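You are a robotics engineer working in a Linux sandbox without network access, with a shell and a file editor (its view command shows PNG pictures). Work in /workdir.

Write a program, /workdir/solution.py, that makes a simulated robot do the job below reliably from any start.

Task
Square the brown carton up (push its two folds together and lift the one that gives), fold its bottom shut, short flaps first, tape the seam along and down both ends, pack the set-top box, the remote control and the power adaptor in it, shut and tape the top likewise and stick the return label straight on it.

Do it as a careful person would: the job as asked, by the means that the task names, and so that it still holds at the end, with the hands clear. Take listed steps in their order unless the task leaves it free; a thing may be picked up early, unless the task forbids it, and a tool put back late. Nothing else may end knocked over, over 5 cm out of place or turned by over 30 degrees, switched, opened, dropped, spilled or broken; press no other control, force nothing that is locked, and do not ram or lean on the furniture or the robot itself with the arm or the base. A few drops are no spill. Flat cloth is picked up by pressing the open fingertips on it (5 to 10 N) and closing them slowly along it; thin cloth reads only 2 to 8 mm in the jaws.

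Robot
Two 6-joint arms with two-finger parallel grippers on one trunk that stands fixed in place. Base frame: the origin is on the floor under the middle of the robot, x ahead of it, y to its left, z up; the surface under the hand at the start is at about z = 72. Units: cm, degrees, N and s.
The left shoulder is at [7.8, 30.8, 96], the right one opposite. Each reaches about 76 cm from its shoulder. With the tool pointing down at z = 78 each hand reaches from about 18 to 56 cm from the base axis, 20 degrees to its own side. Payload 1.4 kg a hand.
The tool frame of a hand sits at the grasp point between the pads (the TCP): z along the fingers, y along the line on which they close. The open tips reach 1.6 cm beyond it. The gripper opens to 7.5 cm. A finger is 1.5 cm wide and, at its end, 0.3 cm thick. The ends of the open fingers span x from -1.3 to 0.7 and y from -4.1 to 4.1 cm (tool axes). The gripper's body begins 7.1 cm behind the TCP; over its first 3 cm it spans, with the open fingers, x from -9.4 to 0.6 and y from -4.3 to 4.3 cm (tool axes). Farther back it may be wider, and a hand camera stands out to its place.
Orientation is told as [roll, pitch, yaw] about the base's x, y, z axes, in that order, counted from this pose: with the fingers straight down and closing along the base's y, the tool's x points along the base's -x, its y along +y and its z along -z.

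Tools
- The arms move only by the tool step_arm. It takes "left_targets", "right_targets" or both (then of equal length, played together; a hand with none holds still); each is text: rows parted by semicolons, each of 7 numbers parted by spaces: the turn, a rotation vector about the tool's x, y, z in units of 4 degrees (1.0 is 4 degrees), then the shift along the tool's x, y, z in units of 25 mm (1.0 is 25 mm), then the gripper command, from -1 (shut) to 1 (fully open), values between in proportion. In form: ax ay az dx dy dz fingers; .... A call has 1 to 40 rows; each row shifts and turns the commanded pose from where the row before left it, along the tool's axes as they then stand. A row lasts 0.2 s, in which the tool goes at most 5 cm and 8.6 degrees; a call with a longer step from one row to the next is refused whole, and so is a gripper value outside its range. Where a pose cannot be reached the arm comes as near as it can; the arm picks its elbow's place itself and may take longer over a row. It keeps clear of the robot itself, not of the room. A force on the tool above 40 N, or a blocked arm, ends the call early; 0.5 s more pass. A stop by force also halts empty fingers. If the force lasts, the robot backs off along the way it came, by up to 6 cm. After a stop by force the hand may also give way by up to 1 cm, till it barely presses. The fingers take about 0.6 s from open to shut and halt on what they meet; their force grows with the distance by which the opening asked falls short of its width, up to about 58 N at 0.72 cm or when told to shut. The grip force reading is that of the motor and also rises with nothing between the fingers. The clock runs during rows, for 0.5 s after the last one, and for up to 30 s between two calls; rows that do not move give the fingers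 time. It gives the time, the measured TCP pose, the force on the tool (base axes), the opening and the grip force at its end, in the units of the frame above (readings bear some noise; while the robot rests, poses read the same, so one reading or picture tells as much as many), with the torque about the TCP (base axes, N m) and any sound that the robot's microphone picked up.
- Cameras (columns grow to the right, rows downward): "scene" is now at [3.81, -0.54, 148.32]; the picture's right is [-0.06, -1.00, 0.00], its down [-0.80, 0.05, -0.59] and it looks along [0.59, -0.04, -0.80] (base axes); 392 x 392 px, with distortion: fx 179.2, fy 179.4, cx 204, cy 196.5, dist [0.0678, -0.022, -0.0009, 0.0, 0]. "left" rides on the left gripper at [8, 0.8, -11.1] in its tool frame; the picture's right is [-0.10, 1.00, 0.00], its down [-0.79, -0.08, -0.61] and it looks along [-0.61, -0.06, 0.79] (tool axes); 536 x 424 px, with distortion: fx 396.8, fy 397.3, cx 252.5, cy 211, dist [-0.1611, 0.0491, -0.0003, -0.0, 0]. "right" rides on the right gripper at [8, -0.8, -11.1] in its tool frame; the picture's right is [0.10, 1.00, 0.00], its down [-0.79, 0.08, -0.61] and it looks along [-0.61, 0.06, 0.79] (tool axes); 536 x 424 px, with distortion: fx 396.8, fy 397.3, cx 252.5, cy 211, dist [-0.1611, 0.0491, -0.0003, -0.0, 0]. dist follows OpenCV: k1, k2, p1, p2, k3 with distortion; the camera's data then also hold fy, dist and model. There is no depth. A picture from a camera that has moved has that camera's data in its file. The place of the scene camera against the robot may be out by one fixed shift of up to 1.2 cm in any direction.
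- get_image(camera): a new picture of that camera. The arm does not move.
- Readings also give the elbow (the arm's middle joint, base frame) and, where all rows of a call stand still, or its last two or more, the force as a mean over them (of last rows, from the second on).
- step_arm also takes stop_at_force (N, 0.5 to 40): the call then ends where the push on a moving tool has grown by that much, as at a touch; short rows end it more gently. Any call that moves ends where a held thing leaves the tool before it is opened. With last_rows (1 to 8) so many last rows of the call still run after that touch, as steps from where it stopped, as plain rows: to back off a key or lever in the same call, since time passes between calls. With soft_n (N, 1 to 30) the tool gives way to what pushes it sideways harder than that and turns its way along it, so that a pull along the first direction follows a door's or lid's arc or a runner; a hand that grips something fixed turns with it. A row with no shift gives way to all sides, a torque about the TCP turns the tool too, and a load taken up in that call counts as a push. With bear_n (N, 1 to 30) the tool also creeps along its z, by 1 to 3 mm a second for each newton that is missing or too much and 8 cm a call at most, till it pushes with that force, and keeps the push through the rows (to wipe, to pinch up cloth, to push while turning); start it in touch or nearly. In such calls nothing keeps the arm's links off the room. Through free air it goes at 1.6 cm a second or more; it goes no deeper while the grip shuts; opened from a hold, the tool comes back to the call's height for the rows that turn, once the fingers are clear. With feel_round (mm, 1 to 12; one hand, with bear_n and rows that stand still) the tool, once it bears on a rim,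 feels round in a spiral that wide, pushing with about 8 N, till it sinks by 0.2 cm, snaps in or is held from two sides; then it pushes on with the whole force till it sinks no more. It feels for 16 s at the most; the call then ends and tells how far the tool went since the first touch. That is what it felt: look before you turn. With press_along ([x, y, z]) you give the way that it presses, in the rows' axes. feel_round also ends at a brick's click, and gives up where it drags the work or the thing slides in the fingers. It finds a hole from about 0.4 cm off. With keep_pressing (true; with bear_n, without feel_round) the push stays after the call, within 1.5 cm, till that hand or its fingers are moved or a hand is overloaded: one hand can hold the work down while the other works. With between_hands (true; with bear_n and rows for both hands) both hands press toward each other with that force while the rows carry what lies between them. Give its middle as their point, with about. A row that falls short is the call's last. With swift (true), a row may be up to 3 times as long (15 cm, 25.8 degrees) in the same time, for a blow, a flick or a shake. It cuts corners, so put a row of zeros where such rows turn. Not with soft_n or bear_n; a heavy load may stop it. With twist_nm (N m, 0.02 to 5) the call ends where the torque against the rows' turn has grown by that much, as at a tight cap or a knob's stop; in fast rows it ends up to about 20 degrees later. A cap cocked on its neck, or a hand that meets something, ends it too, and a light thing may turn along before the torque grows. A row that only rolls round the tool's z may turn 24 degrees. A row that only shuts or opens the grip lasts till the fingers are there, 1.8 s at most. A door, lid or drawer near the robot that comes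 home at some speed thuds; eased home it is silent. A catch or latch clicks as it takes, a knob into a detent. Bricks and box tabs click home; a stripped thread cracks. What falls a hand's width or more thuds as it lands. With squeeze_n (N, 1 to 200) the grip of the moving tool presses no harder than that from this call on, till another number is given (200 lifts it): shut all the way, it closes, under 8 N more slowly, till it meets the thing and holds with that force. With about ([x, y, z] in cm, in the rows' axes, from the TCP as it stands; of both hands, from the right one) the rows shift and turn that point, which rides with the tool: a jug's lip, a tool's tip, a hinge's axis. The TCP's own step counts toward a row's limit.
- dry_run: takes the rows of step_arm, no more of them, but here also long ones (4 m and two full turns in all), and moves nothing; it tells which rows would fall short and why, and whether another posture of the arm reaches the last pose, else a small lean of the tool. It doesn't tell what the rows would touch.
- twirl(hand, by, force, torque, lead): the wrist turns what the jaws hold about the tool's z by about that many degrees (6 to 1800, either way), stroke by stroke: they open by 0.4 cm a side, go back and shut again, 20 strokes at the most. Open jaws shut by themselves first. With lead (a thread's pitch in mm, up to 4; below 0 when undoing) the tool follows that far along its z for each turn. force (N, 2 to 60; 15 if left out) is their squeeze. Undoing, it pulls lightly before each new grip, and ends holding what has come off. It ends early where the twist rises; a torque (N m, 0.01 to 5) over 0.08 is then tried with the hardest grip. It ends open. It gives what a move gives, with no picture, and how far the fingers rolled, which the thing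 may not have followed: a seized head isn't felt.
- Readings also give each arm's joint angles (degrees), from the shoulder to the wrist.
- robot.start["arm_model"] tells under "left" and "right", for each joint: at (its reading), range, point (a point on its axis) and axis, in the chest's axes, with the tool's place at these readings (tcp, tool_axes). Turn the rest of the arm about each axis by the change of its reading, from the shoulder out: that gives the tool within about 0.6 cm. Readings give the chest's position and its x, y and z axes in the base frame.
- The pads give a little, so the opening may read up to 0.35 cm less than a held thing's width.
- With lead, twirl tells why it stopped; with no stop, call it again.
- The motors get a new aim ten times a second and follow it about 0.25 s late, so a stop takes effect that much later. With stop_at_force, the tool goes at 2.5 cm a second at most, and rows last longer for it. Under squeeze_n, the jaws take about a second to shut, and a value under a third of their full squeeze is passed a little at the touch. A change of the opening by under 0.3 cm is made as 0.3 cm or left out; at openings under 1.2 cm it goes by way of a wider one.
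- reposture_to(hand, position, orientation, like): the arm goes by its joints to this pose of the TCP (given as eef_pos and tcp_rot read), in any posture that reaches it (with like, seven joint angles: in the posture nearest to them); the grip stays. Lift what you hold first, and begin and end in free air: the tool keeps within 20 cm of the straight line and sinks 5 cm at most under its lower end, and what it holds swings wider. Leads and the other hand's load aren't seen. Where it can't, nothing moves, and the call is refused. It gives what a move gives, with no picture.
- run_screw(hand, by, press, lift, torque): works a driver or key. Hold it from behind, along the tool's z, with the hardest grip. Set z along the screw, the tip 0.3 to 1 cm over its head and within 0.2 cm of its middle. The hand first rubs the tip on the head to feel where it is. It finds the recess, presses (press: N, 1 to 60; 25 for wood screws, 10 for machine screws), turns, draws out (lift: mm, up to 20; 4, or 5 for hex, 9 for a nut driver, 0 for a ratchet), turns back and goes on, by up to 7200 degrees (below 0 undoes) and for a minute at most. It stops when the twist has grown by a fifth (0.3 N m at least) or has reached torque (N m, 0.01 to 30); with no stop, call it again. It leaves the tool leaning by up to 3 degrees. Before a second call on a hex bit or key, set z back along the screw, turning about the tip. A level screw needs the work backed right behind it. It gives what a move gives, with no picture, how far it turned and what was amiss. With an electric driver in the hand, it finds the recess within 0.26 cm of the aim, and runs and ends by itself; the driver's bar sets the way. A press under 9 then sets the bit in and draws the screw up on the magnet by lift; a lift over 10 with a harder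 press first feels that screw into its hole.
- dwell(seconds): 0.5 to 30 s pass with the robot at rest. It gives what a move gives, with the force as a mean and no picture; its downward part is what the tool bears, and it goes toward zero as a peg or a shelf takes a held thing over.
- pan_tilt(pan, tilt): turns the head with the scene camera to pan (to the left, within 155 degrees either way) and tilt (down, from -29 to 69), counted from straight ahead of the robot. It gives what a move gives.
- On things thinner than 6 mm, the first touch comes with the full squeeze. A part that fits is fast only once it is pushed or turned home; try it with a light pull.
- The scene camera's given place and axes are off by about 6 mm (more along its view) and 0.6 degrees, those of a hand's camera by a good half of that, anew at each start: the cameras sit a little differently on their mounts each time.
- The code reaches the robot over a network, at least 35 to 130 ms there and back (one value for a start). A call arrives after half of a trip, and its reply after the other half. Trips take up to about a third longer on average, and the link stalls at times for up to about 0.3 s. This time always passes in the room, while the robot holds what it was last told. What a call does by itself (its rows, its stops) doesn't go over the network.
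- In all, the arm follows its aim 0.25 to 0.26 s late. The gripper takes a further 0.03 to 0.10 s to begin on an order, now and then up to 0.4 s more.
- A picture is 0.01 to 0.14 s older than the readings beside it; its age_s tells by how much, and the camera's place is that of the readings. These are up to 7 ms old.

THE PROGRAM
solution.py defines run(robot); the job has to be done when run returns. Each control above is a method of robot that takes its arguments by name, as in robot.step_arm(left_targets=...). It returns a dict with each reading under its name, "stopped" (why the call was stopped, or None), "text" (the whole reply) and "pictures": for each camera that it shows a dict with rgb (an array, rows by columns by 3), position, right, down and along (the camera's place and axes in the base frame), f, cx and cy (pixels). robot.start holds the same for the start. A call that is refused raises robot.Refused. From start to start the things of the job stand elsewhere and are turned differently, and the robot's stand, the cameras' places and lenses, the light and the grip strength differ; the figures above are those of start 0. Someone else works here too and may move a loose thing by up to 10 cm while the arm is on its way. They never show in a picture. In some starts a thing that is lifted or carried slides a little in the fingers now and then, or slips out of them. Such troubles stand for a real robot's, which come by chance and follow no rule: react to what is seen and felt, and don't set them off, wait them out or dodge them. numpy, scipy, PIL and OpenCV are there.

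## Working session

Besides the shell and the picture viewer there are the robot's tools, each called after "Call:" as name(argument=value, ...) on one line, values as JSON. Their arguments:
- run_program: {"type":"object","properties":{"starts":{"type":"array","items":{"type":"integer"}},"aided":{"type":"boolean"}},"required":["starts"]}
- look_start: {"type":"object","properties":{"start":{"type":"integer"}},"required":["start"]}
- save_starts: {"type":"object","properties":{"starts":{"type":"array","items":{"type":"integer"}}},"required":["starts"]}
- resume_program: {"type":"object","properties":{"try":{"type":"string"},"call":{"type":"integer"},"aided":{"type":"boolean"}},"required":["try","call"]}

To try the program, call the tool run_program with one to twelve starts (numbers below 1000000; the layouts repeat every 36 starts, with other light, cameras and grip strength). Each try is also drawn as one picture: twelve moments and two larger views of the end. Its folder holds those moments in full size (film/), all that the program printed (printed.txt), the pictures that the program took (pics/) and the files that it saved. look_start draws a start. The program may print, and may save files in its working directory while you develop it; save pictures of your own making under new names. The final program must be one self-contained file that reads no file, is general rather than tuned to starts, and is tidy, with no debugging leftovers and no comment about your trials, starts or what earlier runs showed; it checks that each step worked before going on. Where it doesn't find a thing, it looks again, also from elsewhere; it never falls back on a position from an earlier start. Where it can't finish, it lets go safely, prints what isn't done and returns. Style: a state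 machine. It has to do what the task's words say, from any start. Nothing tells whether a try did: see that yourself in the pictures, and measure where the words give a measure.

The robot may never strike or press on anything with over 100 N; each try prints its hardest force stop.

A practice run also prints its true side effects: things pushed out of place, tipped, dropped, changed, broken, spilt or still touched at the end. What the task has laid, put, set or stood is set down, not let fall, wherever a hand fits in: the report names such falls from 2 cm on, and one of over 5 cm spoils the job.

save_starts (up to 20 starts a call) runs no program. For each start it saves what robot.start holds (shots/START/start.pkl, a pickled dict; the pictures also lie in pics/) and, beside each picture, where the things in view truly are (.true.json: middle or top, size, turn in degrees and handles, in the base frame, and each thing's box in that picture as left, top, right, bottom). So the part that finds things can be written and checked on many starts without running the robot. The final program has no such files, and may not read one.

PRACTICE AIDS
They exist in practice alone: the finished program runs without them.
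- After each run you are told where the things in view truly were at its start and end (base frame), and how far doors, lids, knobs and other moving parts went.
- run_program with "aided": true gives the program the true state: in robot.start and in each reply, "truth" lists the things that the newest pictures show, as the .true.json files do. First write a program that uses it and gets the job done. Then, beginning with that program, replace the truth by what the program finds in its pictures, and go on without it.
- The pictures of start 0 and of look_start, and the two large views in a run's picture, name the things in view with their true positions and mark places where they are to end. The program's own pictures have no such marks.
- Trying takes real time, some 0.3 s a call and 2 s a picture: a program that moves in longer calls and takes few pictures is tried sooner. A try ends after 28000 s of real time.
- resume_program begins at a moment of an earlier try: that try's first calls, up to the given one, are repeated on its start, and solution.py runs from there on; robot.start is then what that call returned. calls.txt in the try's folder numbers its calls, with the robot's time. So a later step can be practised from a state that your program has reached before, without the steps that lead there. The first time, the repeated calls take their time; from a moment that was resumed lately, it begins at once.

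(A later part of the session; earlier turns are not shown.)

```bash
cd /workdir && cat src/things.py src/dev.py
```

```text
# ---------------------------------------------------------------- the things of the job

def sheet(x0, x1, half_width, z0, z1):
    return [(x0, -half_width, z0), (x1, -half_width, z1), (x1, half_width, z1), (x0, half_width, z0)]


def neutral(view, brightness=1.0):
    """Grey, black and white, as against the green table and the brown card. Shadows are tinted, so allow for that."""
    shade = 1 - ramp(view.light / brightness, 0.15, 0.55)
    pinkness, warmth = view.pinkness + 0.06 * shade, view.warmth - 0.14 * shade
    return ramp(pinkness, 0.03, 0.075) * ramp(-warmth, -0.11, -0.06) * ramp(view.warmth, -0.22, -0.15)


def white_look(view, point):
    """Printed white near a point, lit or in shadow: neutral and about as bright as the brightest thing close by."""
    def square(size):
        return np.ones((2 * round(0.5 * size * view.focal[0] / norm(point - view.at)) + 1,) * 2)

    light = cv2.morphologyEx(view.light, cv2.MORPH_CLOSE, square(0.8))
    likeness = neutral(view, 1.7) * ramp(light / (cv2.dilate(light, square(2.5)) + 0.01), 0.6, 0.8) * ramp(light, 0.55, 0.8)
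    return Look(view, likeness, np.log(light + 0.1) + 3 * view.pinkness)


class Thing:
    """A thing on the table: where it stands, its outline and bulk in its own frame, and how it looks."""

    name, yaws, spread = "", range(0, 180, 6), (2.0, 2.0, 8.0)
    height, floor, footing, shows = TABLE, TABLE, 6.0, True

    def __init__(self, at=(50, -15, 0), yaw=0.0):
        self.at, self.yaw, self.known = level(at), yaw, False

    @property
    def R(self):
        return turn(Z, self.yaw)

    def but(self, **changes):
        other = copy.copy(self)
        vars(other).update(changes)
        return other

    def shifted(self, numbers):
        """A copy, changed by the numbers of a fit."""
        return self.but(at=self.at + level(numbers), yaw=self.yaw + numbers[2])

    def outline(self):
        return np.concatenate([block.faces() for block in self.bulk()])

    def faces(self):
        return self.at + self.outline() @ self.R.T

    def blocks(self):
        return [block.placed(self.at, self.R) for block in self.bulk()]

    def balls(self, step=3.0):
        return np.concatenate([block.balls(step) for block in self.blocks()])

    def towards(self, other, share):
        return self.but(at=self.at + share * (other.at - self.at), yaw=self.yaw + share * (other.yaw - self.yaw))

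    def way_from(self, other):
        """How far its corners lie from those of another placing."""
        return float(np.linalg.norm(self.faces() - other.faces(), axis=-1).max())


class Card(Thing):
    name = "carton"

    def look(self, view):
        return Look(view, ramp(view.warmth, 0.12, 0.19) * ramp(view.redness, 0.075, 0.115), view.warm)


class FlatCarton(Card):
    """Its x runs from the fold that stays down to the fold that gives."""

    yaws, height, footing = range(-170, 10, 3), 73.3, 12.0

    def outline(self):
        return np.array([sheet(-18.5, -3.5, 11.9, 72.75, 73.27), sheet(-3.5, 18.5, 12.4, 73.3, 73.3),
                         sheet(-18.5, 3.5, 12.4, 72.35, 72.35), sheet(3.5, 18.5, 11.9, 72.35, 72.85)])

    def bulk(self):
        return [Block.between((-18.5, -12.4, TABLE), (18.5, 12.4, 73.3))]


class Carton(Card):
    """The squared carton. Its x runs along the seams; each tumble takes it a quarter turn away from the robot.

    The flaps of the end that is up, or comes up next, are told in the order -x, +x, near, far: 0 is open, 90 shut."""

    LENGTH, WIDTH, DEPTH, SHORT_FLAP, LONG_FLAP = 22.6, 15.8, 9.6, 7.1, 7.6
    MIDDLES = (79.8, 84.45, 79.8, 77.15)
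    OUTWARD = (-X, X, Y, -Y)

    def __init__(self, at, yaw):
        super().__init__(at, yaw)
        self.tumbles, self.skew, self.flaps, self.spread = 0, 0.0, np.zeros(4), (2.0, 2.0, 6.0, 12.0)

    yaws = property(lambda self: self.yaw + np.arange(-40, 41, 5.0))
    height = property(lambda self: self.MIDDLES[self.tumbles])
    footing = property(lambda self: (7.0, 10.0, 14.0, 9.5)[self.tumbles])
    centre = property(lambda self: level(self.at, self.height))
    rim = property(lambda self: self.centre + self.DEPTH / 2 * Z)
    taped = property(lambda self: self.tumbles > 1 or self.flaps.min() == 90)
    along = property(lambda self: heading(self.yaw))
    away = property(lambda self: heading(self.yaw - 90))

    def shifted(self, numbers):
        other = super().shifted(numbers)
        if len(numbers) > 3 and self.tumbles < 2 and not self.flaps.any():
            other.skew = self.skew + numbers[3]
        return other

    def tumbled(self):
        return self.but(tumbles=self.tumbles + 1, skew=0.0 if self.taped else self.skew, flaps=np.zeros(4))

    def outline(self):
        half, faces = vec(self.LENGTH, self.WIDTH, self.DEPTH) / 2, []
        for k, out in enumerate(self.OUTWARD):
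            edge, side = half * out, half * np.cross(Z, out)
            faces.append([edge - side - half * Z, edge + side - half * Z, edge + side + half * Z, edge - side + half * Z])
            for up, angle in ((Z, self.flaps[k]), (-Z, 0 if self.tumbles < 2 else 90)):
                cos, sin, _ = heading(angle)
                hinge, flap = edge + half * up + 0.2 * sin * up, (self.SHORT_FLAP if k < 2 else self.LONG_FLAP) * (cos * up - sin * out)
                faces.append([hinge - side, hinge + side, hinge + side + flap, hinge - side + flap])
        (cos, sin, _), lying = heading(self.skew), 1 - self.tumbles % 2
        faces = np.array(faces) @ np.array([X, (-sin, cos, 0), Z]) @ turn(X, -90 * lying).T
        return faces + (self.height - lying * half[1] * (1 - cos)) * Z

    def bulk(self):
        corners = self.outline().reshape(-1, 3)
        return [Block.between(corners.min(0), corners.max(0))]

    def top_pixels(self, view):
        """Rows of pixels along the carton's top: three in its middle and two to each side."""
        block = self.blocks()[0]
        return view.project(block.centre + np.array([[(x, y, block.size[2] / 2) for x in range(-8, 9, 2)]
                                                     for y in (-1, 0, 1, -5, -4, 4, 5)]) @ block.R.T)

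    def taped_share(self, view):
        warmth = sample(view.warmth, self.top_pixels(view))
        return np.mean(np.median(warmth[:3], 0) - np.median(warmth[3:]) > 0.17)

    def top_in(self, view):
        """What a view shows on top of the carton: an "open" mouth, a "taped" seam or "plain" card."""
        if np.percentile(sample(view.light, self.top_pixels(view)), 20) < 0.25:
            return "open"
        return "taped" if self.taped_share(view) > 0.5 else "plain"

    def body(self):
        """The upright carton without its flaps."""
        return Block(self.centre, (self.LENGTH, self.WIDTH, self.DEPTH), self.R)

    def hinge(self, k):
        """The middle of a flap's hinge, the way out over its wall, and the flap's length."""
        out = self.R @ self.OUTWARD[k]
        return self.rim + out * ((self.LENGTH if k < 2 else self.WIDTH) / 2 - 0.2), out, self.SHORT_FLAP if k < 2 else self.LONG_FLAP


class Item(Thing):
    """One of the things to pack: a box, known by its top face.

    Its berth in the carton is told by how far across and up it lies, its turn, and the lean of the hand that puts it there."""

    size, jut, weight, middle, footing = vec(0, 0, 0), 0.0, 1.0, Z, 4.0

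    @property
    def height(self):
        return self.floor + self.size[2]

    def outline(self):
        length, width = self.size[:2] / 2
        return np.array([sheet(-length, length, width, self.height, self.height)])

    def bulk(self):
        return [Block((self.floor + self.size[2] / 2) * Z, self.size + 2 * self.jut * X)]

    def look(self, view):
        return Look(view, neutral(view), view.pinkness)

    @property
    def width(self):
        return self.size[1]

    def holds(self, most_lean=55):
        """The TCP's places and the tool's frames, in the thing's own frame, at which it can be pinched."""
        for side, lean, flip in itertools.product((0, 8, -8), (0, 12, -12, 25, -25, 40, -40, 55, -55), (1, -1)):
            R = axes(leaning(X, lean, Y, side), flip * X)
            depth = min(2.0, self.size[2] - 0.45 - abs(R[2, 0]) - 3 * abs(R[2, 1]))
            if depth > 0.8 and abs(lean) <= most_lean:
                yield (self.size[2] - depth) * Z + (0.8 * R[0, 2]) * X - R @ TIP, R


class SetTopBox(Item):
    name, size, weight, berth = "set-top box", vec(11, 5.6, 2.8), 1.5, (-2.6, 0, 0, 0)

    def look(self, view):
        return Look(view, neutral(view) * ramp(-view.light, -1.05, -0.8), view.pinkness - 0.2 * view.light)


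class Remote(Item):
    name, size, weight, berth = "remote control", vec(13.5, 3.8, 2), 0.8, (3.9, 0, 0, 9)


class Adaptor(Item):
    """Its prongs jut out of one end. It goes crosswise on top of the set-top box, where the short flaps swing past it."""

    name, size, jut, weight, berth = "power adaptor", vec(6.2, 4.2, 3), 1.7, 0.8, (-2.3, 2.8, 90, 0)

    def look(self, view):
        return Look(view, neutral(view, 1.7) * ramp(view.light, 0.3, 0.4), np.log(view.light + 0.1) + 6 * view.pinkness)


class Gun(Thing):
    """The tape gun on its side; its x runs from the handle to the roller."""

    name, yaws, height, spread = "tape gun", range(-90, 90, 4), 75.5, (2.0, 2.0, 5.0)
    BALLS = np.array([*[(a, -1.7, 0, 1.8) for a in range(-14, -1, 2)], (9, -2.5, 0, 3.2), (13.5, -4.5, 0, 2.7),
                      *[(*(vec(4.1, 1.1, z) + 4.2 * heading(a)), 1.1) for a in range(0, 360, 30) for z in (-1.8, 1.8)]])
    MIDDLE, ROLLER, HANDLE = 74.9, vec(14.15, -5.1, 0), vec(-5, -1.7, -0.3)
    TAPING = axes(leaning(-X, 15), X)
    width, weight, middle = 2.2, 5.0, vec(1.5, 0.1, 2.9)

    def holds(self):
        """The hold for taping, then those for carrying."""
        for R in (self.TAPING, *(axes(leaning(-X, lean), -X) for lean in (20, 30, 38))):
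            yield self.HANDLE + (self.MIDDLE - TABLE) * Z, R

    def balls(self, step=None):
        return placed(self.BALLS, level(self.at, self.MIDDLE), self.R)

    def outline(self):
        hub = [np.array(sheet(-3.4, 3.4, 1.4, 77.4, 77.4)) @ turn(Z, a).T + (4.1, 1.1, 0) for a in range(0, 180, 45)]
        return np.r_[Block((-7.8, -1.85, self.MIDDLE), (12.8, 2.1, 2.6)).faces(), hub]

    def bulk(self):
        return [Block((-8.3, -1.7, self.MIDDLE), (14, 2.6, 3)), Block((4.1, 1.1, self.MIDDLE), (10.4, 10.4, 5.8)),
                Block((11.5, -3.2, self.MIDDLE), (8, 6.5, 5.8))]

    def look(self, view):
        return Look(view, ramp(-view.warmth, 0.15, 0.3), -view.warm)


class Label(Thing):
    """Its x runs from the end that is pinched, and may be raised, to the other one."""

    name, spread, raised, pressed = "label", (2.0, 2.0, 8.0), 0.0, False
    yaws = property(lambda self: self.yaw + np.arange(-30, 31, 5.0))
    PINCH = -3.3 * X

    def outline(self):
        return np.array([sheet(-5 + 0.2 * self.raised, -1.7, 3, self.height + self.raised, self.height),
                         sheet(-1.7, 5, 3, self.height, self.height)])

    def point(self, spot):
        return level(self.at, self.height) + self.R @ spot

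    def look(self, view):
        return white_look(view, level(self.at, self.height))


class Feeder(Label):
    """The feeder is known by the label that lies on it."""

    name, yaws, height, spread = "label feeder", range(-90, 90, 4), 79.5, (2.0, 2.0, 5.0)

    def outline(self):
        return np.array([sheet(-5, 5, 3, self.height, self.height)])

    def bulk(self):
        return [Block.between((-2.9, -6, TABLE), (9.2, 6, self.height))]


class Table:
    """The edges of the table and the leaflet that leans at its back."""

    def __init__(self, view):
        spots = plan_spots(TABLE)
        green = view.open & (np.abs(view.pinkness) < 0.05) & (np.abs(view.warmth) < 0.05) & (view.light > 0.55)
        top = spots[patches(plan(view, green, TABLE), 100)]
        self.front, self.right = np.percentile(top[:, :2], 0.1, axis=0)
        self.back, self.left = np.percentile(top[:, :2], 99.9, axis=0)
        paper = plan(view, neutral(view) * (view.light > 0.6) * view.open, TABLE)
        paper = spots[patches(paper * (self.inside(spots) > 0.5) * (spots[..., 0] > self.front + 38), 150)]
        foot = paper[paper[:, 0] < paper[:, 0].min() + 8]
        board = Block.between((0, foot[:, 1].min() - 1, 0), (24, foot[:, 1].max() + 1, 32))
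        self.leaflet = board.placed(vec(foot[:, 0].min() - 0.5, 0, TABLE), turn(Y, 28))

    def inside(self, points):
        """How far points lie within the edges."""
        x, y = points[..., 0], points[..., 1]
        return np.min([x - self.front, self.back - x, self.left - y, y - self.right], 0)


def patches(image, area):
    """The patches of a plan that cover at least so many square centimetres."""
    mask = cv2.morphologyEx((image > 0.5).astype(np.uint8), cv2.MORPH_OPEN, np.ones((4, 4)))
    _, labels, stats, _ = cv2.connectedComponentsWithStats(mask)
    found = (labels > 0) & (stats[labels, cv2.CC_STAT_AREA] * PLAN_STEP ** 2 >= area)
    if not found.any():
        raise Trouble("the table is not in sight")
    return found


def fitted(thing, looks, reaches=(2.5, 1.5, 1.0, 0.7, 0.5)):
    """The thing, set onto its edges in the looks."""
    def model(numbers):
        faces = thing.shifted(numbers).faces()
        return [look.view.local(faces) for look in looks]

    return thing.shifted(fit_edges(looks, model, thing.spread, reaches, 0.15)[0])


def searched(thing, look, allowed):
    """The thing at the place on the table where it fits a look best."""
    for _ in range(2):
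        turned = {yaw: (thing.at, thing.shifted((0, 0, yaw - thing.yaw)).faces()) for yaw in thing.yaws}
        at, yaw = search_plan(look, turned, thing.height, allowed)
        thing = thing.shifted((*(at - thing.at)[:2], yaw - thing.yaw))
    return thing


import pickle, base64, time, io, zlib
np.set_printoptions(precision=2, suppress=True, linewidth=200)
def f1(v): return ' '.join('%.1f' % x for x in np.ravel(v))
def to_rpy(R): return Rotation.from_matrix(R @ DOWN).as_euler("xyz", degrees=True)
def frame(T):
    g = lambda n: T.get('brown carton ' + n if n else 'brown carton')
    u = next(vec(*g(n)['axis']) * s for n, s in (('back bottom flap', 1), ('front bottom flap', -1), ('back top flap', -1), ('front top flap', 1)) if g(n))
    v = next(-vec(*g(n)['axis']) for n in ('left wall', 'back wall', 'right wall') if g(n))
    u = unit(u); v = unit(v - (v @ u) * u); w = np.cross(u, v)
    cs = [vec(*g(n)['centre']) + o for n, o in (('left wall', 11.15 * u), ('right wall', -11.15 * u)) if g(n)] or [vec(*g(n)['centre']) + o for n, o in (('back wall', -7.7 * w), ('', 7.7 * w)) if g(n)]
    return np.mean(cs, 0), u, v, w
class Spy:
    def __init__(s, robot, n=0): s.shots = []; s._r, s.n, s.start, s.T, s.log, s.Refused = robot, n, robot.start, {}, [], robot.Refused
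    def __getattr__(s, k):
        f = getattr(s._r, k)
        def g(*a, **kw):
            s.n += 1; r = f(*a, **kw)
            if k == 'get_image': s.shots = getattr(s, 'shots', []) + [(kw['camera'], {t['name']: t for t in r.get('truth') or []})]
            if r.get('truth'): s.T = {t['name']: t for t in r['truth']}; s.log.append((s.n, s.T))
            if r.get('stopped'): print('STOP', s.n, r['stopped'].replace('the force on the tool passed its limit','force')[11:].split(' (the read')[0].split(';')[0])
            for l in r.get('text', '').split('\n'):
                if 'out of reach' in l:
                    if s.n > s.__dict__.get('short', -9) + 3: print('#%d' % s.n, l[:5], l.split(': ', 2)[-1][:42], end='; ')
                    s.short = s.n
                elif 'heard' in l and set(l[7:].split(', ')) != {'rip'}: print('#%d' % s.n, l[7:50], end='; ')
            s.last = r
            return r
        return g
class Plain(pickle.Pickler):
    def reducer_override(s, o):
        if isinstance(o, Spy): return str, ('ROBOT',)
        if type(o).__module__ == Aim.__module__ and not isinstance(o, type) and hasattr(o, '__dict__') and not callable(o): return dict, ({'__cls': type(o).__name__, '__d': o.__dict__},)
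        return NotImplemented
def revive(o, robot, seen=None):
    seen = {} if seen is None else seen
    if isinstance(o, str) and o == 'ROBOT': return robot
    if isinstance(o, dict):
        if '__cls' in o:
            if id(o) not in seen:
                seen[id(o)] = x = object.__new__(globals()[o['__cls']]); x.__dict__.update(revive(o['__d'], robot, seen))
                if isinstance(x, Block): x.__init__(x.centre, x.size, x.R)
            return seen[id(o)]
        return {k: revive(v, robot, seen) for k, v in o.items()}
    if isinstance(o, (list, tuple)): return type(o)(revive(v, robot, seen) for v in o)
    return o
RESUME = []; AWAY = True; SPOTS = []
QUIET = ('stow_gun', 'fetch_gun', 'peel', 'stick', 'return_gun'); STOP_AT = None; MOST_TROUBLES = 0; TRACE = SLOW = SHOW = ()
class Dev(Job):
    def let_go(s):
        s.troubles = getattr(s, 'troubles', 0) + 1
        if s.troubles > MOST_TROUBLES: s.say('gave up'); s.gave_up = True; return
        super().let_go()
    def views(s, *hands):
        vs = super().views(*hands)
        for k, v in enumerate(vs): v.shot = len(s.arms.robot.shots) - len(vs) + k
        return vs
    def best_fit(s, guesses, views, within):
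        r = super().best_fit(guesses, views, within)
        if all(hasattr(v, 'shot') for v in views):
            T = {}
            for v in views: T.update(s.arms.robot.shots[v.shot][1])
            rec = dict(n=s.arms.robot.n, state=s.name, guesses=guesses, within=within, found=r[0], quality=r[1], T=T, gauge=s.gauge, table=s.table,
                       views=[(v.shot, v.at, v.R, np.packbits(v.open), s.eyes.colour[s.arms.robot.shots[v.shot][0]]) for v in views])
            b = io.BytesIO(); Plain(b).dump(rec); SPOTS.append(zlib.compress(b.getvalue()))
        return r
    def undone(s): return super().undone()[:1]
    def finish(s):
        pickle.dump((len(getattr(s.arms.robot, 'shots', [])), SPOTS), open('spots.pkl', 'wb'))
        if AWAY:
            try: s.arms.robot.pan_tilt(pan=150, tilt=-20)
            except Exception: pass
    def say(s, *a, **k): print(*a, flush=True, **k)
    def true_carton(s):
        T = s.arms.robot.T
        try: c, u, v, w = frame(T)
        except Exception: return '?'
        g = lambda n: T.get('brown carton ' + n, {}).get('now')
        sk = g('left wall') or g('right wall') or 180 - (g('back wall') or 180)
        if isinstance(s.carton, FlatCarton):
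            if 'brown carton inside' not in T: return 'flat? w%.0f' % sk
            t = T['brown carton inside']; return 'flat e[%s %.1f] w%.0f' % (f1((s.carton.at - vec(*t['top']) - 4.2 * heading(t['yaw'] + 90) - 7.5 * heading(t['yaw']) - s.gauge)[:2]), s.carton.yaw - t['yaw'], sk)
        end = 'bottom' if s.carton.tumbles < 2 else 'top'
        fl = ','.join('-' if g(f'{n} {end} flap') is None else '%.0f' % g(f'{n} {end} flap') for n in ('left', 'right', 'front', 'back'))
        return 'T%d @%.0f,%.0f,%.0f e[%s %.1f] w%.0f/%.0f f%s' % (s.carton.tumbles, *s.carton.at[:2], s.carton.yaw, f1(s.carton.centre - c - s.gauge), wrap(s.carton.yaw - bearing(u), 180), sk, 90 + s.carton.skew, fl)
    def fold(s, flaps, way):
        lag = s.arms.lag; seen = []
        s.arms.lag = lambda h: (seen.append(lag(h)), seen[-1])[1]
        try: r = super().fold(flaps, way)
        finally: del s.arms.lag
        s.say('lag%.1f>%d' % (max(seen), r), end=' '); return r
    def go(s, ways, **o):
        try: super().go(ways, **o)
        finally:
            if s.name in TRACE:
                last = {h: w[-1] if isinstance(w, list) else w for h, w in ways.items()}
                s.say(s.arms.robot.n, ' | '.join('%s z%.1f d[%s] P[%s] F[%s] r%.0f' % (h[0], s.arms.now(h).tip[2], f1(s.arms.now(h).p + s.arms.now(h).R @ a.at - a.point), ' '.join('%.0f' % x for x in a.push), ' '.join('%.0f' % x for x in s.arms.reply[h + '_force']), norm(rotvec(s.arms.now(h).R @ a.R.T))) for h, a in last.items()))
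            if s.name in SHOW: s.arms.robot.get_image(camera='scene'); s.say('   ', s.tilt())
    def through(s, stops, **o):
        if s.name in SLOW:
            for x in stops: s.go(x, **{k: v for k, v in o.items() if k != 'hold'}); s.arms.robot.get_image(camera='scene'); s.say('   ', s.tilt())
        else: super().through(stops, **o)
    def tilt(s):
        try: c, u, v, w = frame(s.arms.robot.T); return 'c[%s] v[%s] %s' % (f1(c + s.gauge), f1(v), s.true_carton().split(' w')[1])
        except Exception: return '?'
    def onlabel(s):
        T = s.arms.robot.T; L = T.get('return label')
        try: c, u, v, w = frame(T); u = u * np.sign(u @ s.carton.along)
        except Exception: return '?'
        return L and 'L[%s] y%.0f t%s' % (f1(np.array([u, np.cross(u, Z), Z]) @ (vec(*L['centre']) - c)), wrap(L['yaw'] - 90 - bearing(u), 180), L.get('tilt'))
    def inbox(s):
        T = s.arms.robot.T; c = s.carton
        return ' '.join('%s[%s %.0f]' % (t.name[:3], f1(np.array([c.along, c.away, Z]) @ (vec(*T[t.name]['centre']) + s.gauge - level(c.at, TABLE))), wrap(T[t.name]['yaw'] - c.yaw, 180)) for t in s.items if t.name in T and t.floor > TABLE)
    def step(s, state):
        s.name = name = state.__name__; n = s.arms.robot.n
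        b = io.BytesIO(); Plain(b).dump((s, name)); open('mark_%d.pkl' % n, 'wb').write(zlib.compress(b.getvalue()))
        s.count[name] = s.count.get(name, 0) + 1
        if getattr(s, 'gave_up', 0) or any(x in (name, (name, s.count[name])) for x in (STOP_AT if isinstance(STOP_AT, list) else [STOP_AT])): return None
        try: return super().step(state)
        except Exception as e:
            import traceback; s.say('CRASH', repr(e)[:200], [(f.name, f.line[:50]) for f in traceback.extract_tb(e.__traceback__)[-3:]])
        finally:
            if name == 'survey' and 'brown carton inside' in s.arms.robot.T:
                t = s.arms.robot.T['brown carton inside']; s.gauge = level(s.carton.at - vec(*t['top']) - 4.2 * heading(t['yaw'] + 90) - 7.5 * heading(t['yaw'])); s.say('gauge', f1(s.gauge[:2]))
            elif s.arms.robot.T and name == 'pack': s.say('%d pack:' % n, s.true_carton(), s.inbox())
            elif s.arms.robot.T and name == 'press': s.say('%d press:' % n, s.onlabel())
            elif s.arms.robot.T and name in QUIET: s.say('%d %s;' % (n, name), end=' ')
            elif s.arms.robot.T: s.say('%d %s:' % (n, name), s.true_carton())
            else: s.say('%d %s' % (n, name), end='; ')
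def run(robot):
    spy = Spy(robot)
    for t, n, blob in RESUME:
        if abs(robot.start['t'] - t) < 0.3 or len(RESUME) == 1:
            spy.n = n; job, name = revive(pickle.loads(zlib.decompress(base64.b64decode(blob))), spy); job.arms.reply = robot.start; job.count = {}; job.troubles = 0; job.visits = collections.Counter()
            job.run(getattr(job, name)); return job.finish()
    job = Dev(spy); job.gauge = np.zeros(3); job.count = {}
    job.run(job.survey); job.finish()
```

```bash
cd /workdir && cat src/bench.py && cat ex/roll.py && cat runs/125_start4/printed.txt && cat runs/125_start2/printed.txt && cat runs/125_start7/printed.txt
```

```text
# ---------------------------------------------------------------- knowing where things are

class Moved(Trouble):
    """A thing is no longer where it was when the move was planned."""


class Bench:
    """What is known of the table and the things on it, and the ways to look at them and get to them."""

    def __init__(self, robot):
        self.arms = Arms(robot)
        self.eyes = Eyes(self.arms)
        self.table, self.carton, self.gun, self.feeder = None, FlatCarton(), Gun(), Feeder()
        self.items, self.held, self.reserved = [SetTopBox(), Remote(), Adaptor()], {}, []
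        self.label, self.gun_home = None, None

    def things(self):
        """The things that stand on the table."""
        held = [thing for thing, _ in self.held.values()]
        return [thing for thing in (self.carton, self.gun, self.feeder, *self.items) if thing.floor == TABLE and thing not in held]

    def others(self, *but):
        return [self.table.leaflet] + [block for thing in self.things() if thing.known and thing not in but for block in thing.blocks()]

    def obstacles(self, *but):
        if self.table is None:
            return [Block.between((0, -200, 0), (200, 200, TABLE + 10))]
        beside = Block.between((self.table.front + 5, -200, 0), (200, self.table.right - 8, TABLE + 14))
        return [TABLE_TOP, beside, *self.others(*but)]

    def rest(self, *hands):
        self.arms.travel({hand: rest_aim(hand) for hand in hands or SIDE}, self.obstacles())

    def views(self, *hands):
        return [self.eyes.view(camera) for camera in ("scene", *hands)]

    def cleared(self, view, thing):
        """A view without the other things that could hide a thing or be taken for it."""
        known = [other for other in self.things() if other.known and other is not thing]
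        if isinstance(thing, Card):
            known = [other for other in known if other is self.gun or norm(other.at - view.at) < norm(thing.at - view.at)]
        blocks = [block for other in known if other is not self.carton for block in other.blocks()] + [self.table.leaflet] * (thing.name != "carton")
        view = view.without([block.balls(50) for block in blocks], 0.2)
        if isinstance(thing, Item):
            view.open &= self.table.inside(view.spots(TABLE)) > 0.3
        if self.carton in known and isinstance(self.carton, Carton) and thing.floor == TABLE:
            look = self.carton.look(view)
            view.open &= ~(look.cover(self.carton.faces()) & (cv2.morphologyEx(look.likeness, cv2.MORPH_CLOSE, np.ones((7, 7))) > 0.3))
        return view

    def best_fit(self, guesses, views, within):
        """Of some guesses at a thing, the one that fits the views best within some distance of its place; and how well."""
        spots, found = plan_spots(TABLE), []
        for guess in guesses:
            allowed = (self.table.inside(spots) > -1) & (np.linalg.norm(spots - level(guess.at, TABLE), axis=-1) < within)
            looks = [guess.look(view) for view in views]
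            above = [look for look in looks[1:] if look.view.at[2] > guess.height + 14 and look.agreement(guess.faces())[0] > 0.3]
            starts = [guess] * guess.known + [searched(guess, look, allowed) for look in looks[:1] + above]
            for k, start in enumerate(starts):
                if all(start.way_from(before) > 2 for before in starts[:k]):
                    thing = fitted(start, looks)
                    seen, filled = np.array([look.agreement(thing.faces()) for look in looks]).T
                    found.append((sum(look.score(thing.faces()) for look in looks), seen @ filled / max(seen.sum(), 0.5), thing))
        return max(found, key=lambda entry: entry[0])[:0:-1]

    def spot(self, thing, views, guesses=None, within=14.0):
        """Brings what is known of a thing up to date, if the views show it."""
        views = [self.cleared(view, thing) for view in views]
        found, quality = self.best_fit(guesses or [thing], views, within if thing.known else 200)
        if quality >= 0.5:
            thing.__class__, thing.__dict__ = type(found), dict(vars(found), known=True)
        return quality >= 0.5

    def locate(self, thing, views, guesses=None):
        """Finds a thing in the views, or else anywhere on the table with the arms out of the way, or else from close by."""
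        if self.spot(thing, views, guesses, 200 if isinstance(thing, Item) else 14):
            return
        self.rest()
        views = self.views()
        if self.spot(thing, views, guesses, 200):
            return
        for hand in SIDE:
            if hand not in self.held:
                target = level(thing.at, TABLE) if thing.known else vec(self.table.front + 25, self.table.left - 44 + 24 * SIDE[hand], TABLE)
                for aim in self.eyes.lookouts(hand, target, self.obstacles(), 2, (30, 48), (25, 80)):
                    self.arms.travel({hand: aim}, self.obstacles())
                    if self.spot(thing, [self.eyes.view(hand)], guesses, 200):
                        return
                self.rest(hand)
        raise Trouble(f"the {thing.name} is not to be seen")

    def follow(self, things, views):
        """Finds again those of some things that are seen to have left their place; tells whether there were any."""
        moved = False
        for thing in things:
            if thing is not self.carton and thing.shows:
                shares = [thing.look(self.cleared(view, thing)).agreement(thing.faces()) for view in views if view.takes_in(thing.faces())]
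                if max((filled for seen, filled in shares if seen > 0.6), default=1) < 0.5:
                    before = thing.but()
                    moved |= self.spot(thing, views) and thing.way_from(before) > 2
        return moved

    def look_round(self, guesses=None):
        """Finds the carton, and any other thing that has left its place."""
        views = self.views()
        self.locate(self.carton, views, guesses)
        self.follow(self.things(), views)
        return views[0]

    def come_to(self, thing, aims, touched=()):
        """Brings the hands to their aims near a thing and looks once more at it."""
        self.arms.travel(aims, self.obstacles(*touched))
        self.look_closely(thing, *aims)

    def check_unmoved(self, thing):
        seen = thing.but()
        if self.spot(seen, self.views()) and seen.way_from(thing) > 2:
            vars(thing).update(vars(seen))
            raise Moved(f"the {thing.name} has been moved")

    def look_closely(self, thing, *hands):
        before = thing.but()
        self.arms.settle(*hands)
        views = self.views(*hands)
        if not self.spot(thing, views):
            raise Trouble(f"the {thing.name} is not to be seen")
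        if thing.way_from(before) > 3:
            raise Moved(f"the {thing.name} has been moved")
        tips = [level(self.arms.now(hand).tip) for hand in hands]
        if self.follow([other for other in self.things() if other is not thing and cdist([other.at], tips).min() < 22], views):
            raise Moved("a thing near the hands has been moved")
_play = Arms.play
def play(a, steps, *x, **k):
    r = _play(a, steps, *x, **k)
    j = JOB[0] if JOB else None
    if j and j.name == 'tape' and 'right' in j.held and norm(a.aim['right'].at - TIP) > 5:
        c = j.carton; M = np.array([c.along, c.away, Z]); h = a.now('right'); g = h.R @ Gun.TAPING.T
        if 'right' in steps and (h.point - c.centre) @ c.along > -14.5:
            e = M @ rotvec(h.R @ a.aim['right'].R.T)
            print('%.1f %.1f %.1f>%.1f r%.0f,%.0f' % (*(M @ (h.point - c.centre))[[0, 2, 1]], (a.aim['right'].point - c.centre) @ c.away, e[0], e[2]), end=' | ')
        elif 'left' in steps and len(steps['left']) > 1:
            a.robot.get_image(camera='scene'); print('\nL[%s]' % f1(M @ (a.now('left').tip - c.rim)), j.true_carton().split(' e')[-1], end=' ')
    return r
Arms.play = play
JOB = []
_step = Dev.step
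def step(s, st): JOB[:] = [s]; return _step(s, st)
Dev.step = step
gauge -0.9 -0.5
40 stow_gun; 65 make_room: flat e[-1.4 -0.9 0.0] w2
77 make_room: flat e[0.0 0.0 -0.6] w2
79 square: T0 @45,-13,89 e[0.2 -0.0 -0.1 0.2] w93/93 f-,0,-,0
103 tumble: T0 @43,-15,95 e[0.1 0.3 -4.6 -5.4] w84/94 f-,0,0,0
116 tumble: T1 @43,-15,101 e[0.5 0.2 0.0 0.9] w84/83 f-,0,0,0
117 fetch_gun; lag-0.1>148 141 fold_short: T1 @43,-15,99 e[0.4 -0.0 0.0 1.1] w87/90 f-,91,-0,-2
lag-0.2>90 168 fold_long: ?
  #262 right arm can: row 1 (row 1: the arm would meet the other arm; sho
  #263 right arm can: row 1 (row 1: the arm would meet the other arm; sho
  #264 right arm can: row 1 (row 1: the arm would meet the other arm; sho
  #265 right arm can: row 1 (row 1: the arm would meet the other arm; sho
  #266 right arm can: row 1 (row 1: the arm would meet the other arm; sho
  #267 right arm can: row 1 (row 1: the arm would meet the other arm; sho
  #268 right arm can: row 1 (row 1: the arm would meet the other arm; sho
  #269 right arm can: row 1 (row 1: the arm would meet the other arm; sho
  #270 right arm can: row 1 (row 1: the arm would meet the other arm; sho
  #271 right arm can: row 1 (row 1: the arm would meet the other arm; sho
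  #272 right arm can: row 1 (row 1: the arm would meet the other arm; sho
  #273 right arm can: row 1 (row 1: the arm would meet the other arm; sho
  #274 right arm can: row 1 (row 1: the arm would meet the other arm; sho
  #275 right arm can: row 1 (row 1: the arm would meet the other arm; sho
  #276 right arm can: row 1 (row 1: the arm would meet the other arm; sho
  #277 right arm can: row 1 (row 1: the arm would meet the other arm; sho
  #278 right arm can: row 1 (row 1: the arm would meet the other arm; sho
  #279 right arm can: row 1 (row 1: the arm would meet the other arm; sho
  #280 right arm can: row 1 (row 1: the arm would meet the other arm; sho
  #281 right arm can: row 1 (row 1: the arm would meet the other arm; sho
  #282 right arm can: row 1 (row 1: the arm would meet the other arm; sho
  #283 right arm can: row 1 (row 1: the arm would meet the other arm; sho
  #284 right arm can: row 1 (row 1: the arm would meet the other arm; sho
  #285 right arm can: row 1 (row 1: the arm would meet the other arm; sho
  #286 right arm can: row 1 (row 1: the arm would meet the other arm; sho
  #287 right arm can: row 1 (row 1: the arm would meet the other arm; sho
  #288 right arm can: row 1 (row 1: the arm would meet the other arm; sho
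  #289 right arm can: row 1 (row 1: the arm would meet the other arm; sho
  #290 right arm can: row 1 (row 1: the arm would meet the other arm; sho
  #291 right arm can: row 1 (row 1: the arm would meet the other arm; sho
  #292 right arm can: row 1 (row 1: the arm would meet the other arm; sho
  #293 right arm can: row 1 (row 1: the arm would meet the other arm; sho
  #294 right arm can: row 1 (row 1: the arm would meet the other arm; sho
  #295 right arm can: row 1 (row 1: the arm would meet the other arm; sho
  #296 right arm can: row 1 (row 1: the arm would meet the other arm; sho
  #297 right arm can: row 1 (row 1: the arm would meet the other arm; sho
  #298 right arm can: row 1 (row 1: the arm would meet the other arm; sho
  #299 right arm can: row 1 (row 1: the arm would meet the other arm; sho
  #300 right arm can: row 1 (row 1: the arm would meet the other arm; sho
  #301 right arm can: row 1 (row 1: the arm would meet the other arm; sho
  #302 right arm can: row 1 (row 1: the arm would meet the other arm; sho
  #303 right arm can: row 1 (row 1: the arm would meet the other arm; sho
  #304 right arm can: row 1 (row 1: the arm would meet the other arm; sho
  #305 right arm can: row 1 (row 1: the arm would meet the other arm; sho
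  #306 right arm can: row 1 (row 1: the arm would meet the other arm; sho
  #307 right arm can: row 1 (row 1: the arm would meet the other arm; sho
  #308 right arm can: row 1 (row 1: the arm would meet the other arm; sho
  #309 right arm can: row 1 (row 1: the arm would meet the other arm; sho
  #310 right arm can: row 1 (row 1: the arm would meet the other arm; sho
  #311 right arm can: row 1 (row 1: the arm would meet the other arm; sho
  #312 right arm can: row 1 (row 1: the arm would meet the other arm; sho
  #313 right arm can: row 1 (row 1: the arm would meet the other arm; sho
  #314 right arm can: row 1 (row 1: the arm would meet the other arm; sho
  #315 right arm can: row 1 (row 1: the arm would meet the other arm; sho
  #316 right arm can: row 1 (row 1: the arm would meet the other arm; sho
  #317 right arm can: row 1 (row 1: the arm would meet the other arm; sho
  #318 right arm can: row 1 (row 1: the arm would meet the other arm; sho
  #319 right arm can: row 1 (row 1: the arm would meet the other arm; sho
  #320 right arm can: row 1 (row 1: the arm would meet the other arm; sho
  #321 right arm can: row 1 (row 1: the arm would meet the other arm; sho
  #322 right arm can: row 1 (row 1: the arm would meet the other arm; sho
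  #323 right arm can: row 1 (row 1: the arm would meet the other arm; sho
  #324 right arm can: row 1 (row 1: the arm would meet the other arm; sho
  #325 right arm can: row 1 (row 1: the arm would meet the other arm; sho
  #326 right arm can: row 1 (row 1: the arm would meet the other arm; sho
  #327 right arm can: row 1 (row 1: the arm would meet the other arm; sho
  #328 right arm can: row 1 (row 1: the arm would meet the other arm; sho
  #329 right arm can: row 1 (row 1: the arm would meet the other arm; sho
  #330 right arm can: row 1 (row 1: the arm would meet the other arm; sho
  #331 right arm can: row 1 (row 1: the arm would meet the other arm; sho
  #332 right arm can: row 1 (row 1: the arm would meet the other arm; sho
  #333 right arm can: row 1 (row 1: the arm would meet the other arm; sho
  #334 right arm can: row 1 (row 1: the arm would meet the other arm; sho
  #335 right arm can: row 1 (row 1: the arm would meet the other arm; sho
  #336 right arm can: row 1 (row 1: the arm would meet the other arm; sho
  #337 right arm can: row 1 (row 1: the arm would meet the other arm; sho
  #338 right arm can: row 1 (row 1: the arm would meet the other arm; sho
  #339 right arm can: row 1 (row 1: the arm would meet the other arm; sho
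  #340 right arm can: row 1 (row 1: the arm would meet the other arm; sho
  #341 right arm can: row 1 (row 1: the arm would meet the other arm; sho
  #342 right arm can: row 1 (row 1: the arm would meet the other arm; sho
  #343 right arm can: row 1 (row 1: the arm would meet the other arm; sho
  #344 right arm can: row 1 (row 1: the arm would meet the other arm; sho
  #345 right arm can: row 1 (row 1: the arm would meet the other arm; sho
  #346 right arm can: row 1 (row 1: the arm would meet the other arm; sho
  #347 right arm can: row 1 (row 1: the arm would meet the other arm; sho
  #348 right arm can: row 1 (row 1: the arm would meet the other arm; sho
  #349 right arm can: row 1 (row 1: the arm would meet the other arm; sho
  #350 right arm can: row 1 (row 1: the arm would meet the other arm; sho
< truncated lines 248-413 >
... (row 1: the arm would meet the other arm; sho
  #517 right arm can: row 1 (row 1: the arm would meet the other arm; sho
  #518 right arm can: row 1 (row 1: the arm would meet the other arm; sho
  #519 right arm can: row 1 (row 1: the arm would meet the other arm; sho
  #520 right arm can: row 1 (row 1: the arm would meet the other arm; sho
  #521 right arm can: row 1 (row 1: the arm would meet the other arm; sho
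  #522 right arm can: row 1 (row 1: the arm would meet the other arm; sho
  #523 right arm can: row 1 (row 1: the arm would meet the other arm; sho
  #524 right arm can: row 1 (row 1: the arm would meet the other arm; sho
  #525 right arm can: row 1 (row 1: the arm would meet the other arm; sho
  #526 right arm can: row 1 (row 1: the arm would meet the other arm; sho
  #527 right arm can: row 1 (row 1: the arm would meet the other arm; sho
  #528 right arm can: row 1 (row 1: the arm would meet the other arm; sho
  #529 right arm can: row 1 (row 1: the arm would meet the other arm; sho
  #530 right arm can: row 1 (row 1: the arm would meet the other arm; sho
  #531 right arm can: row 1 (row 1: the arm would meet the other arm; sho
  #532 right arm can: row 1 (row 1: the arm would meet the other arm; sho
  #533 right arm can: row 1 (row 1: the arm would meet the other arm; sho
  #534 right arm can: row 1 (row 1: the arm would meet the other arm; sho
  #535 right arm can: row 1 (row 1: the arm would meet the other arm; sho
  #536 right arm can: row 1 (row 1: the arm would meet the other arm; sho
  #537 right arm can: row 1 (row 1: the arm would meet the other arm; sho
  #538 right arm can: row 1 (row 1: the arm would meet the other arm; sho
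  #539 right arm can: row 1 (row 1: the arm would meet the other arm; sho
  #540 right arm can: row 1 (row 1: the arm would meet the other arm; sho
  #541 right arm can: row 1 (row 1: the arm would meet the other arm; sho
  #542 right arm can: row 1 (row 1: the arm would meet the other arm; sho
  #543 right arm can: row 1 (row 1: the arm would meet the other arm; sho
  #544 right arm can: row 1 (row 1: the arm would meet the other arm; sho
  #545 right arm can: row 1 (row 1: the arm would meet the other arm; sho
  #546 right arm can: row 1 (row 1: the arm would meet the other arm; sho
  #547 right arm can: row 1 (row 1: the arm would meet the other arm; sho
  #548 right arm can: row 1 (row 1: the arm would meet the other arm; sho
  #549 right arm can: row 1 (row 1: the arm would meet the other arm; sho
  #550 right arm can: row 1 (row 1: the arm would meet the other arm; sho
  #551 right arm can: row 1 (row 1: the arm would meet the other arm; sho
  #552 right arm can: row 1 (row 1: the arm would meet the other arm; sho
  #553 right arm can: row 1 (row 1: the arm would meet the other arm; sho
  #554 right arm can: row 1 (row 1: the arm would meet the other arm; sho
  #555 right arm can: row 1 (row 1: the arm would meet the other arm; sho
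  #556 right arm can: row 1 (row 1: the arm would meet the other arm; sho
  #557 right arm can: row 1 (row 1: the arm would meet the other arm; sho
  #558 right arm can: row 1 (row 1: the arm would meet the other arm; sho
  #559 right arm can: row 1 (row 1: the arm would meet the other arm; sho
  #560 right arm can: row 1 (row 1: the arm would meet the other arm; sho
  #561 right arm can: row 1 (row 1: the arm would meet the other arm; sho
  #562 right arm can: row 1 (row 1: the arm would meet the other arm; sho
  #563 right arm can: row 1 (row 1: the arm would meet the other arm; sho
  #564 right arm can: row 1 (row 1: the arm would meet the other arm; sho
  #565 right arm can: row 1 (row 1: the arm would meet the other arm; sho
  #566 right arm can: row 1 (row 1: the arm would meet the other arm; sho
  #567 right arm can: row 1 (row 1: the arm would meet the other arm; sho
  #568 right arm can: row 1 (row 1: the arm would meet the other arm; sho
  #569 right arm can: row 1 (row 1: the arm would meet the other arm; sho
  #570 right arm can: row 1 (row 1: the arm would meet the other arm; sho
  #571 right arm can: row 1 (row 1: the arm would meet the other arm; sho
  #572 right arm can: row 1 (row 1: the arm would meet the other arm; sho
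  #573 right arm can: row 1 (row 1: the arm would meet the other arm; sho
  #574 right arm can: row 1 (row 1: the arm would meet the other arm; sho
  #575 right arm can: row 1 (row 1: the arm would meet the other arm; sho
  #576 right arm can: row 1 (row 1: the arm would meet the other arm; sho
  #577 right arm can: row 1 (row 1: the arm would meet the other arm; sho
  #578 right arm can: row 1 (row 1: the arm would meet the other arm; sho
  #579 right arm can: row 1 (row 1: the arm would meet the other arm; sho
  #580 right arm can: row 1 (row 1: the arm would meet the other arm; sho
  #581 right arm can: row 1 (row 1: the arm would meet the other arm; sho
  #582 right arm can: row 1 (row 1: the arm would meet the other arm; sho
  #583 right arm can: row 1 (row 1: the arm would meet the other arm; sho
  #584 right arm can: row 1 (row 1: the arm would meet the other arm; sho
  #585 right arm can: row 1 (row 1: the arm would meet the other arm; sho
  #586 right arm can: row 1 (row 1: the arm would meet the other arm; sho
  #587 right arm can: row 1 (row 1: the arm would meet the other arm; sho
  #588 right arm can: row 1 (row 1: the arm would meet the other arm; sho
  #589 right arm can: row 1 (row 1: the arm would meet the other arm; sho
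  #590 right arm can: row 1 (row 1: the arm would meet the other arm; sho
  #591 right arm can: row 1 (row 1: the arm would meet the other arm; sho
  #592 right arm can: row 1 (row 1: the arm would meet the other arm; sho
  #593 right arm can: row 1 (row 1: the arm would meet the other arm; sho
  #594 right arm can: row 1 (row 1: the arm would meet the other arm; sho
  #595 right arm can: row 1 (row 1: the arm would meet the other arm; sho
  #596 right arm can: row 1 (row 1: the arm would meet the other arm; sho
  #597 right arm can: row 1 (row 1: the arm would meet the other arm; sho
  #598 right arm can: row 1 (row 1: the arm would meet the other arm; sho
  #599 right arm can: row 1 (row 1: the arm would meet the other arm; sho
  #600 right arm can: row 1 (row 1: the arm would meet the other arm; sho
  #601 right arm can: row 1 (row 1: the arm would meet the other arm; sho
  #602 right arm can: row 1 (row 1: the arm would meet the other arm; sho
  #603 right arm can: row 1 (row 1: the arm would meet the other arm; sho
  #604 right arm can: row 1 (row 1: the arm would meet the other arm; sho
  #605 right arm can: row 1 (row 1: the arm would meet the other arm; sho
  #606 right arm can: row 1 (row 1: the arm would meet the other arm; sho
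  #607 right arm can: row 1 (row 1: the arm would meet the other arm; sho
  #608 right arm can: row 1 (row 1: the arm would meet the other arm; sho
  #609 right arm can: row 1 (row 1: the arm would meet the other arm; sho
  #610 right arm can: row 1 (row 1: the arm would meet the other arm; sho
  #611 right arm can: row 1 (row 1: the arm would meet the other arm; sho
  #612 right arm can: row 1 (row 1: the arm would meet the other arm; sho
  #613 right arm can: row 1 (row 1: the arm would meet the other arm; sho
  #614 right arm can: row 1 (row 1: the arm would meet the other arm; sho
  #615 right arm can: row 1 (row 1: the arm would meet the other arm; sho
  #616 right arm can: row 1 (row 1: the arm would meet the other arm; sho
  #617 right arm can: row 1 (row 1: the arm would meet the other arm; sho
  #618 right arm can: row 1 (row 1: the arm would meet the other arm; sho
  #619 right arm can: row 1 (row 1: the arm would meet the other arm; sho
  #620 right arm can: row 1 (row 1: the arm would meet the other arm; sho
  #621 right arm can: row 1 (row 1: the arm would meet the other arm; sho
  #622 right arm can: row 1 (row 1: the arm would meet the other arm; sho
  #623 right arm can: row 1 (row 1: the arm would meet the other arm; sho
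  #624 right arm can: row 1 (row 1: the arm would meet the other arm; sho
  #625 right arm can: row 1 (row 1: the arm would meet the other arm; sho
  #626 right arm can: row 1 (row 1: the arm would meet the other arm; sho
  #627 right arm can: row 1 (row 1: the arm would meet the other arm; sho
  #628 right arm can: row 1 (row 1: the arm would meet the other arm; sho
  #629 right arm can: row 1 (row 1: the arm would meet the other arm; sho
  #630 right arm can: row 1 (row 1: the arm would meet the other arm; sho
  #631 right arm can: row 1 (row 1: the arm would meet the other arm; sho
  #632 right arm can: row 1 (row 1: the arm would meet the other arm; sho
  #633 right arm can: row 1 (row 1: the arm would meet the other arm; sho
  #634 right arm can: row 1 (row 1: the arm would meet the other arm; sho
  #635 right arm can: row 1 (row 1: the arm would meet the other arm; sho
  #636 right arm can: row 1 (row 1: the arm would meet the other arm; sho
  #637 right arm can: row 1 (row 1: the arm would meet the other arm; sho
  #638 right arm can: row 1 (row 1: the arm would meet the other arm; sho
  #639 right arm can: row 1 (row 1: the arm would meet the other arm; sho
  #640 right arm can: row 1 (row 1: the arm would meet the other arm; sho
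  #641 right arm can: row 1 (row 1: the arm would meet the other arm; sho
  #642 right arm can: row 1 (row 1: the arm would meet the other arm; sho
  #643 right arm can: row 1 (row 1: the arm would meet the other arm; sho
  #644 right arm can: row 1 (row 1: the arm would meet the other arm; sho
the blade was not heard to cut
  #645 right arm can: row 1 (row 1: the arm would meet the other arm; sho
  #647 right arm can: row 2 (row 2: the arm would meet the other arm; sho
203 tape: T1 @46,-14,133 e[-0.2 0.4 0.0 -1.6] w88/90 f90,90,90,90
  #648 right arm can: row 1 (row 1: the arm would meet the other arm; sho
check_tape: an arm was stopped on its way
#651 snap; 647 check_tape: T1 @46,-14,133 e[-0.2 0.5 0.0 -1.6] w88/90 f-,90,90,-
659 check_tape: T1 @46,-14,137 e[0.1 0.1 0.0 2.2] w88/90 f-,90,90,-
661 tumble: T1 @45,-13,85 e[0.2 -0.5 4.7 -1.6] w88/90 f-,90,-,-
679 tumble: T2 @45,-15,95 e[-1.3 -0.3 0.0 -6.5] w88/90 f-,-0,1,1
697 tumble: T2 @45,-15,95 e[-1.9 0.1 0.0 -11.8] w88/90 f-,-0,1,1
715 tumble: T2 @45,-15,95 e[-1.6 0.3 0.0 -7.7] w88/90 f-,-0,1,1
733 tumble: T2 @45,-15,95 e[-0.5 0.5 0.0 -3.6] w88/90 f-,-0,1,1
751 tumble: T2 @45,-15,95 e[-1.7 0.3 0.0 -9.5] w87/90 f-,-0,1,1
769 tumble: T2 @45,-15,95 e[-1.9 0.1 0.0 -10.0] w87/90 f-,-0,1,1
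787 tumble: T2 @45,-15,95 e[-1.7 0.1 0.0 -8.3] w87/90 f-,-0,1,1
805 tumble: T2 @45,-15,95 e[-0.4 0.5 0.0 -1.9] w87/90 f-,-0,1,1
823 tumble: T2 @45,-15,95 e[-1.9 0.0 0.0 -9.5] w87/90 f-,-0,1,1
Not done: pack the set-top box
gauge -1.2 -0.9
40 stow_gun; 59 make_room: flat e[-1.2 -1.3 1.0] w2
71 make_room: flat e[0.1 0.0 -1.2] w2
73 square: T0 @40,-16,88 e[0.2 0.2 -0.1 0.2] w93/92 f-,-0,0,0
100 tumble: T0 @43,-15,95 e[0.6 0.3 -4.6 -2.5] w87/95 f-,-0,0,0
113 tumble: T1 @43,-15,99 e[0.3 0.1 0.0 1.2] w87/84 f-,-0,0,0
114 fetch_gun; lag-0.1>148 137 fold_short: T1 @43,-15,98 e[0.8 0.1 0.0 2.4] w90/90 f-,90,0,0
lag-0.4>90 161 fold_long: T1 @45,-15,131 e[0.3 0.0 0.0 -3.9] w88/90 f93,90,53,-
  #261 right arm can: row 3 (row 3: the arm would meet the other arm; sho
  #262 right arm can: row 1 (row 1: the arm would meet the other arm; sho
  #263 right arm can: row 1 (row 1: the arm would meet the other arm; sho
  #264 right arm can: row 1 (row 1: the arm would meet the other arm; sho
  #265 right arm can: row 1 (row 1: the arm would meet the other arm; sho
#268 snap; the blade was not heard to cut
#283 snap; 199 tape: T1 @46,-14,133 e[0.9 0.5 0.0 -2.3] w87/90 f93,90,90,90
283 check_tape: T1 @45,-15,138 e[0.5 -0.3 0.0 2.8] w87/90 f-,90,90,-
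293 tumble: T1 @45,-15,95 e[0.2 0.3 4.7 -1.9] w87/90 f-,-,-,-
310 tumble: T2 @45,-15,95 e[1.1 0.3 2.8 0.4] w87/90 f-,-0,-,1
328 tumble: T3 @44,-15,95 e[0.3 0.2 0.2 0.3] w87/90 f-,-0,-,1
330 pack: T3 @44,-15,95 e[1.8 0.1 0.2 -0.7] w87/90 f-0,-0,-0,0 set[0.4 -3.7 2.1 1]
365 pack: T3 @43,-15,96 e[0.4 0.1 0.2 -0.2] w87/90 f-0,-0,-0,0 set[0.1 -3.1 2.1 1] rem[0.4 3.3 1.7 1]
413 pack: T3 @43,-15,97 e[0.4 -0.0 0.2 1.1] w87/90 f-0,-0,-0,0 set[0.3 -3.1 2.1 -0] rem[0.5 3.2 1.7 -0] pow[-0.6 -2.3 5.0 -88]
446 pack: T3 @43,-15,97 e[0.5 0.0 0.2 1.1] w87/90 f-,-0,-,0 set[0.3 -3.1 2.1 -0] rem[0.5 3.2 1.7 -0] pow[-0.6 -2.3 5.0 -88]
lag-0.2>148 447 fold_short: T3 @43,-15,98 e[0.0 0.1 0.2 1.2] w87/90 f-,89,-,0
lag-0.2>90 472 fold_long: T3 @45,-16,134 e[0.4 -0.3 0.2 1.1] w87/90 f-,89,-,53
#562 thud; #567 snap; the blade was not heard to cut
513 tape: T3 @45,-15,131 e[17.0 -17.9 0.2 -11.3] w87/90 f97,90,50,42
the tape does not run all along the seam
597 check_tape: ?
tape: the carton is out of reach
607 tape: ?
tape: the carton is out of reach
611 tape: ?
tape: the carton is out of reach
615 tape: ?
tape: the carton is out of reach
619 tape: ?
Not done: stick the label on
gauge 1.1 -1.0
STOP 58 row 3 (right hand): the held thing left the tool
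stow_gun: an arm was stopped
40 stow_gun; 62 stow_gun; 89 make_room: flat e[-0.4 -1.3 1.0] w2
100 make_room: flat e[0.0 -0.0 -1.1] w2
102 square: T0 @51,-13,87 e[0.1 0.2 -0.1 -0.3] w93/93 f-,0,-,0
127 tumble: T0 @47,-9,85 e[0.5 0.0 -4.6 -5.0] w84/95 f-,0,0,-
142 tumble: T1 @47,-9,88 e[0.6 0.3 0.0 -1.7] w84/85 f-,0,0,-
143 fetch_gun; lag-0.3>148 168 fold_short: T1 @47,-9,89 e[0.8 0.0 0.0 0.7] w88/90 f-,89,-0,-
lag-0.4>90 195 fold_long: T1 @47,-15,133 e[0.1 -0.1 0.0 -3.4] w87/90 f90,90,53,-
#279 snap;   #290 right arm can: row 1 (row 1: the arm would meet the other arm; sho
  #291 right arm can: row 3 (row 3: the arm would meet the other arm; sho
  #292 right arm can: row 1 (row 1: the arm would meet the other arm; sho
  #293 right arm can: row 1 (row 1: the arm would meet the other arm; sho
  #297 right arm can: row 2 (row 2: the arm would meet the other arm; sho
  #298 right arm can: row 1 (row 1: the arm would meet the other arm; sho
  #299 right arm can: row 1 (row 1: the arm would meet the other arm; sho
  #300 right arm can: row 1 (row 1: the arm would meet the other arm; sho
  #301 right arm can: row 1 (row 1: the arm would meet the other arm; sho
  #302 right arm can: row 1 (row 1: the arm would meet the other arm; sho
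  #303 right arm can: row 1 (row 1: the arm would meet the other arm; sho
  #304 right arm can: row 1 (row 1: the arm would meet the other arm; sho
the blade was not heard to cut
230 tape: T1 @47,-14,135 e[20.5 -10.8 5.4 44.9] w91/90 f90,89,46,53
the tape does not run all along the seam
323 check_tape: ?
tape: the carton is not between the fingers
  #348 left  rm can: row 5 (row 5: the arm would meet the other arm; shor
  #349 left  rm can: row 1 (row 1: the arm would meet the other arm; shor
333 tape: ?
tape: the carton is not between the fingers
351 tape: ?
tape: the carton is not between the fingers
366 tape: ?
tape: the carton has been moved
gave up
380 tape: T1 @35,-10,226 e[9.3 -6.6 5.2 -43.6] w87/90 f90,89,46,52
Not done: pack the set-top box
```

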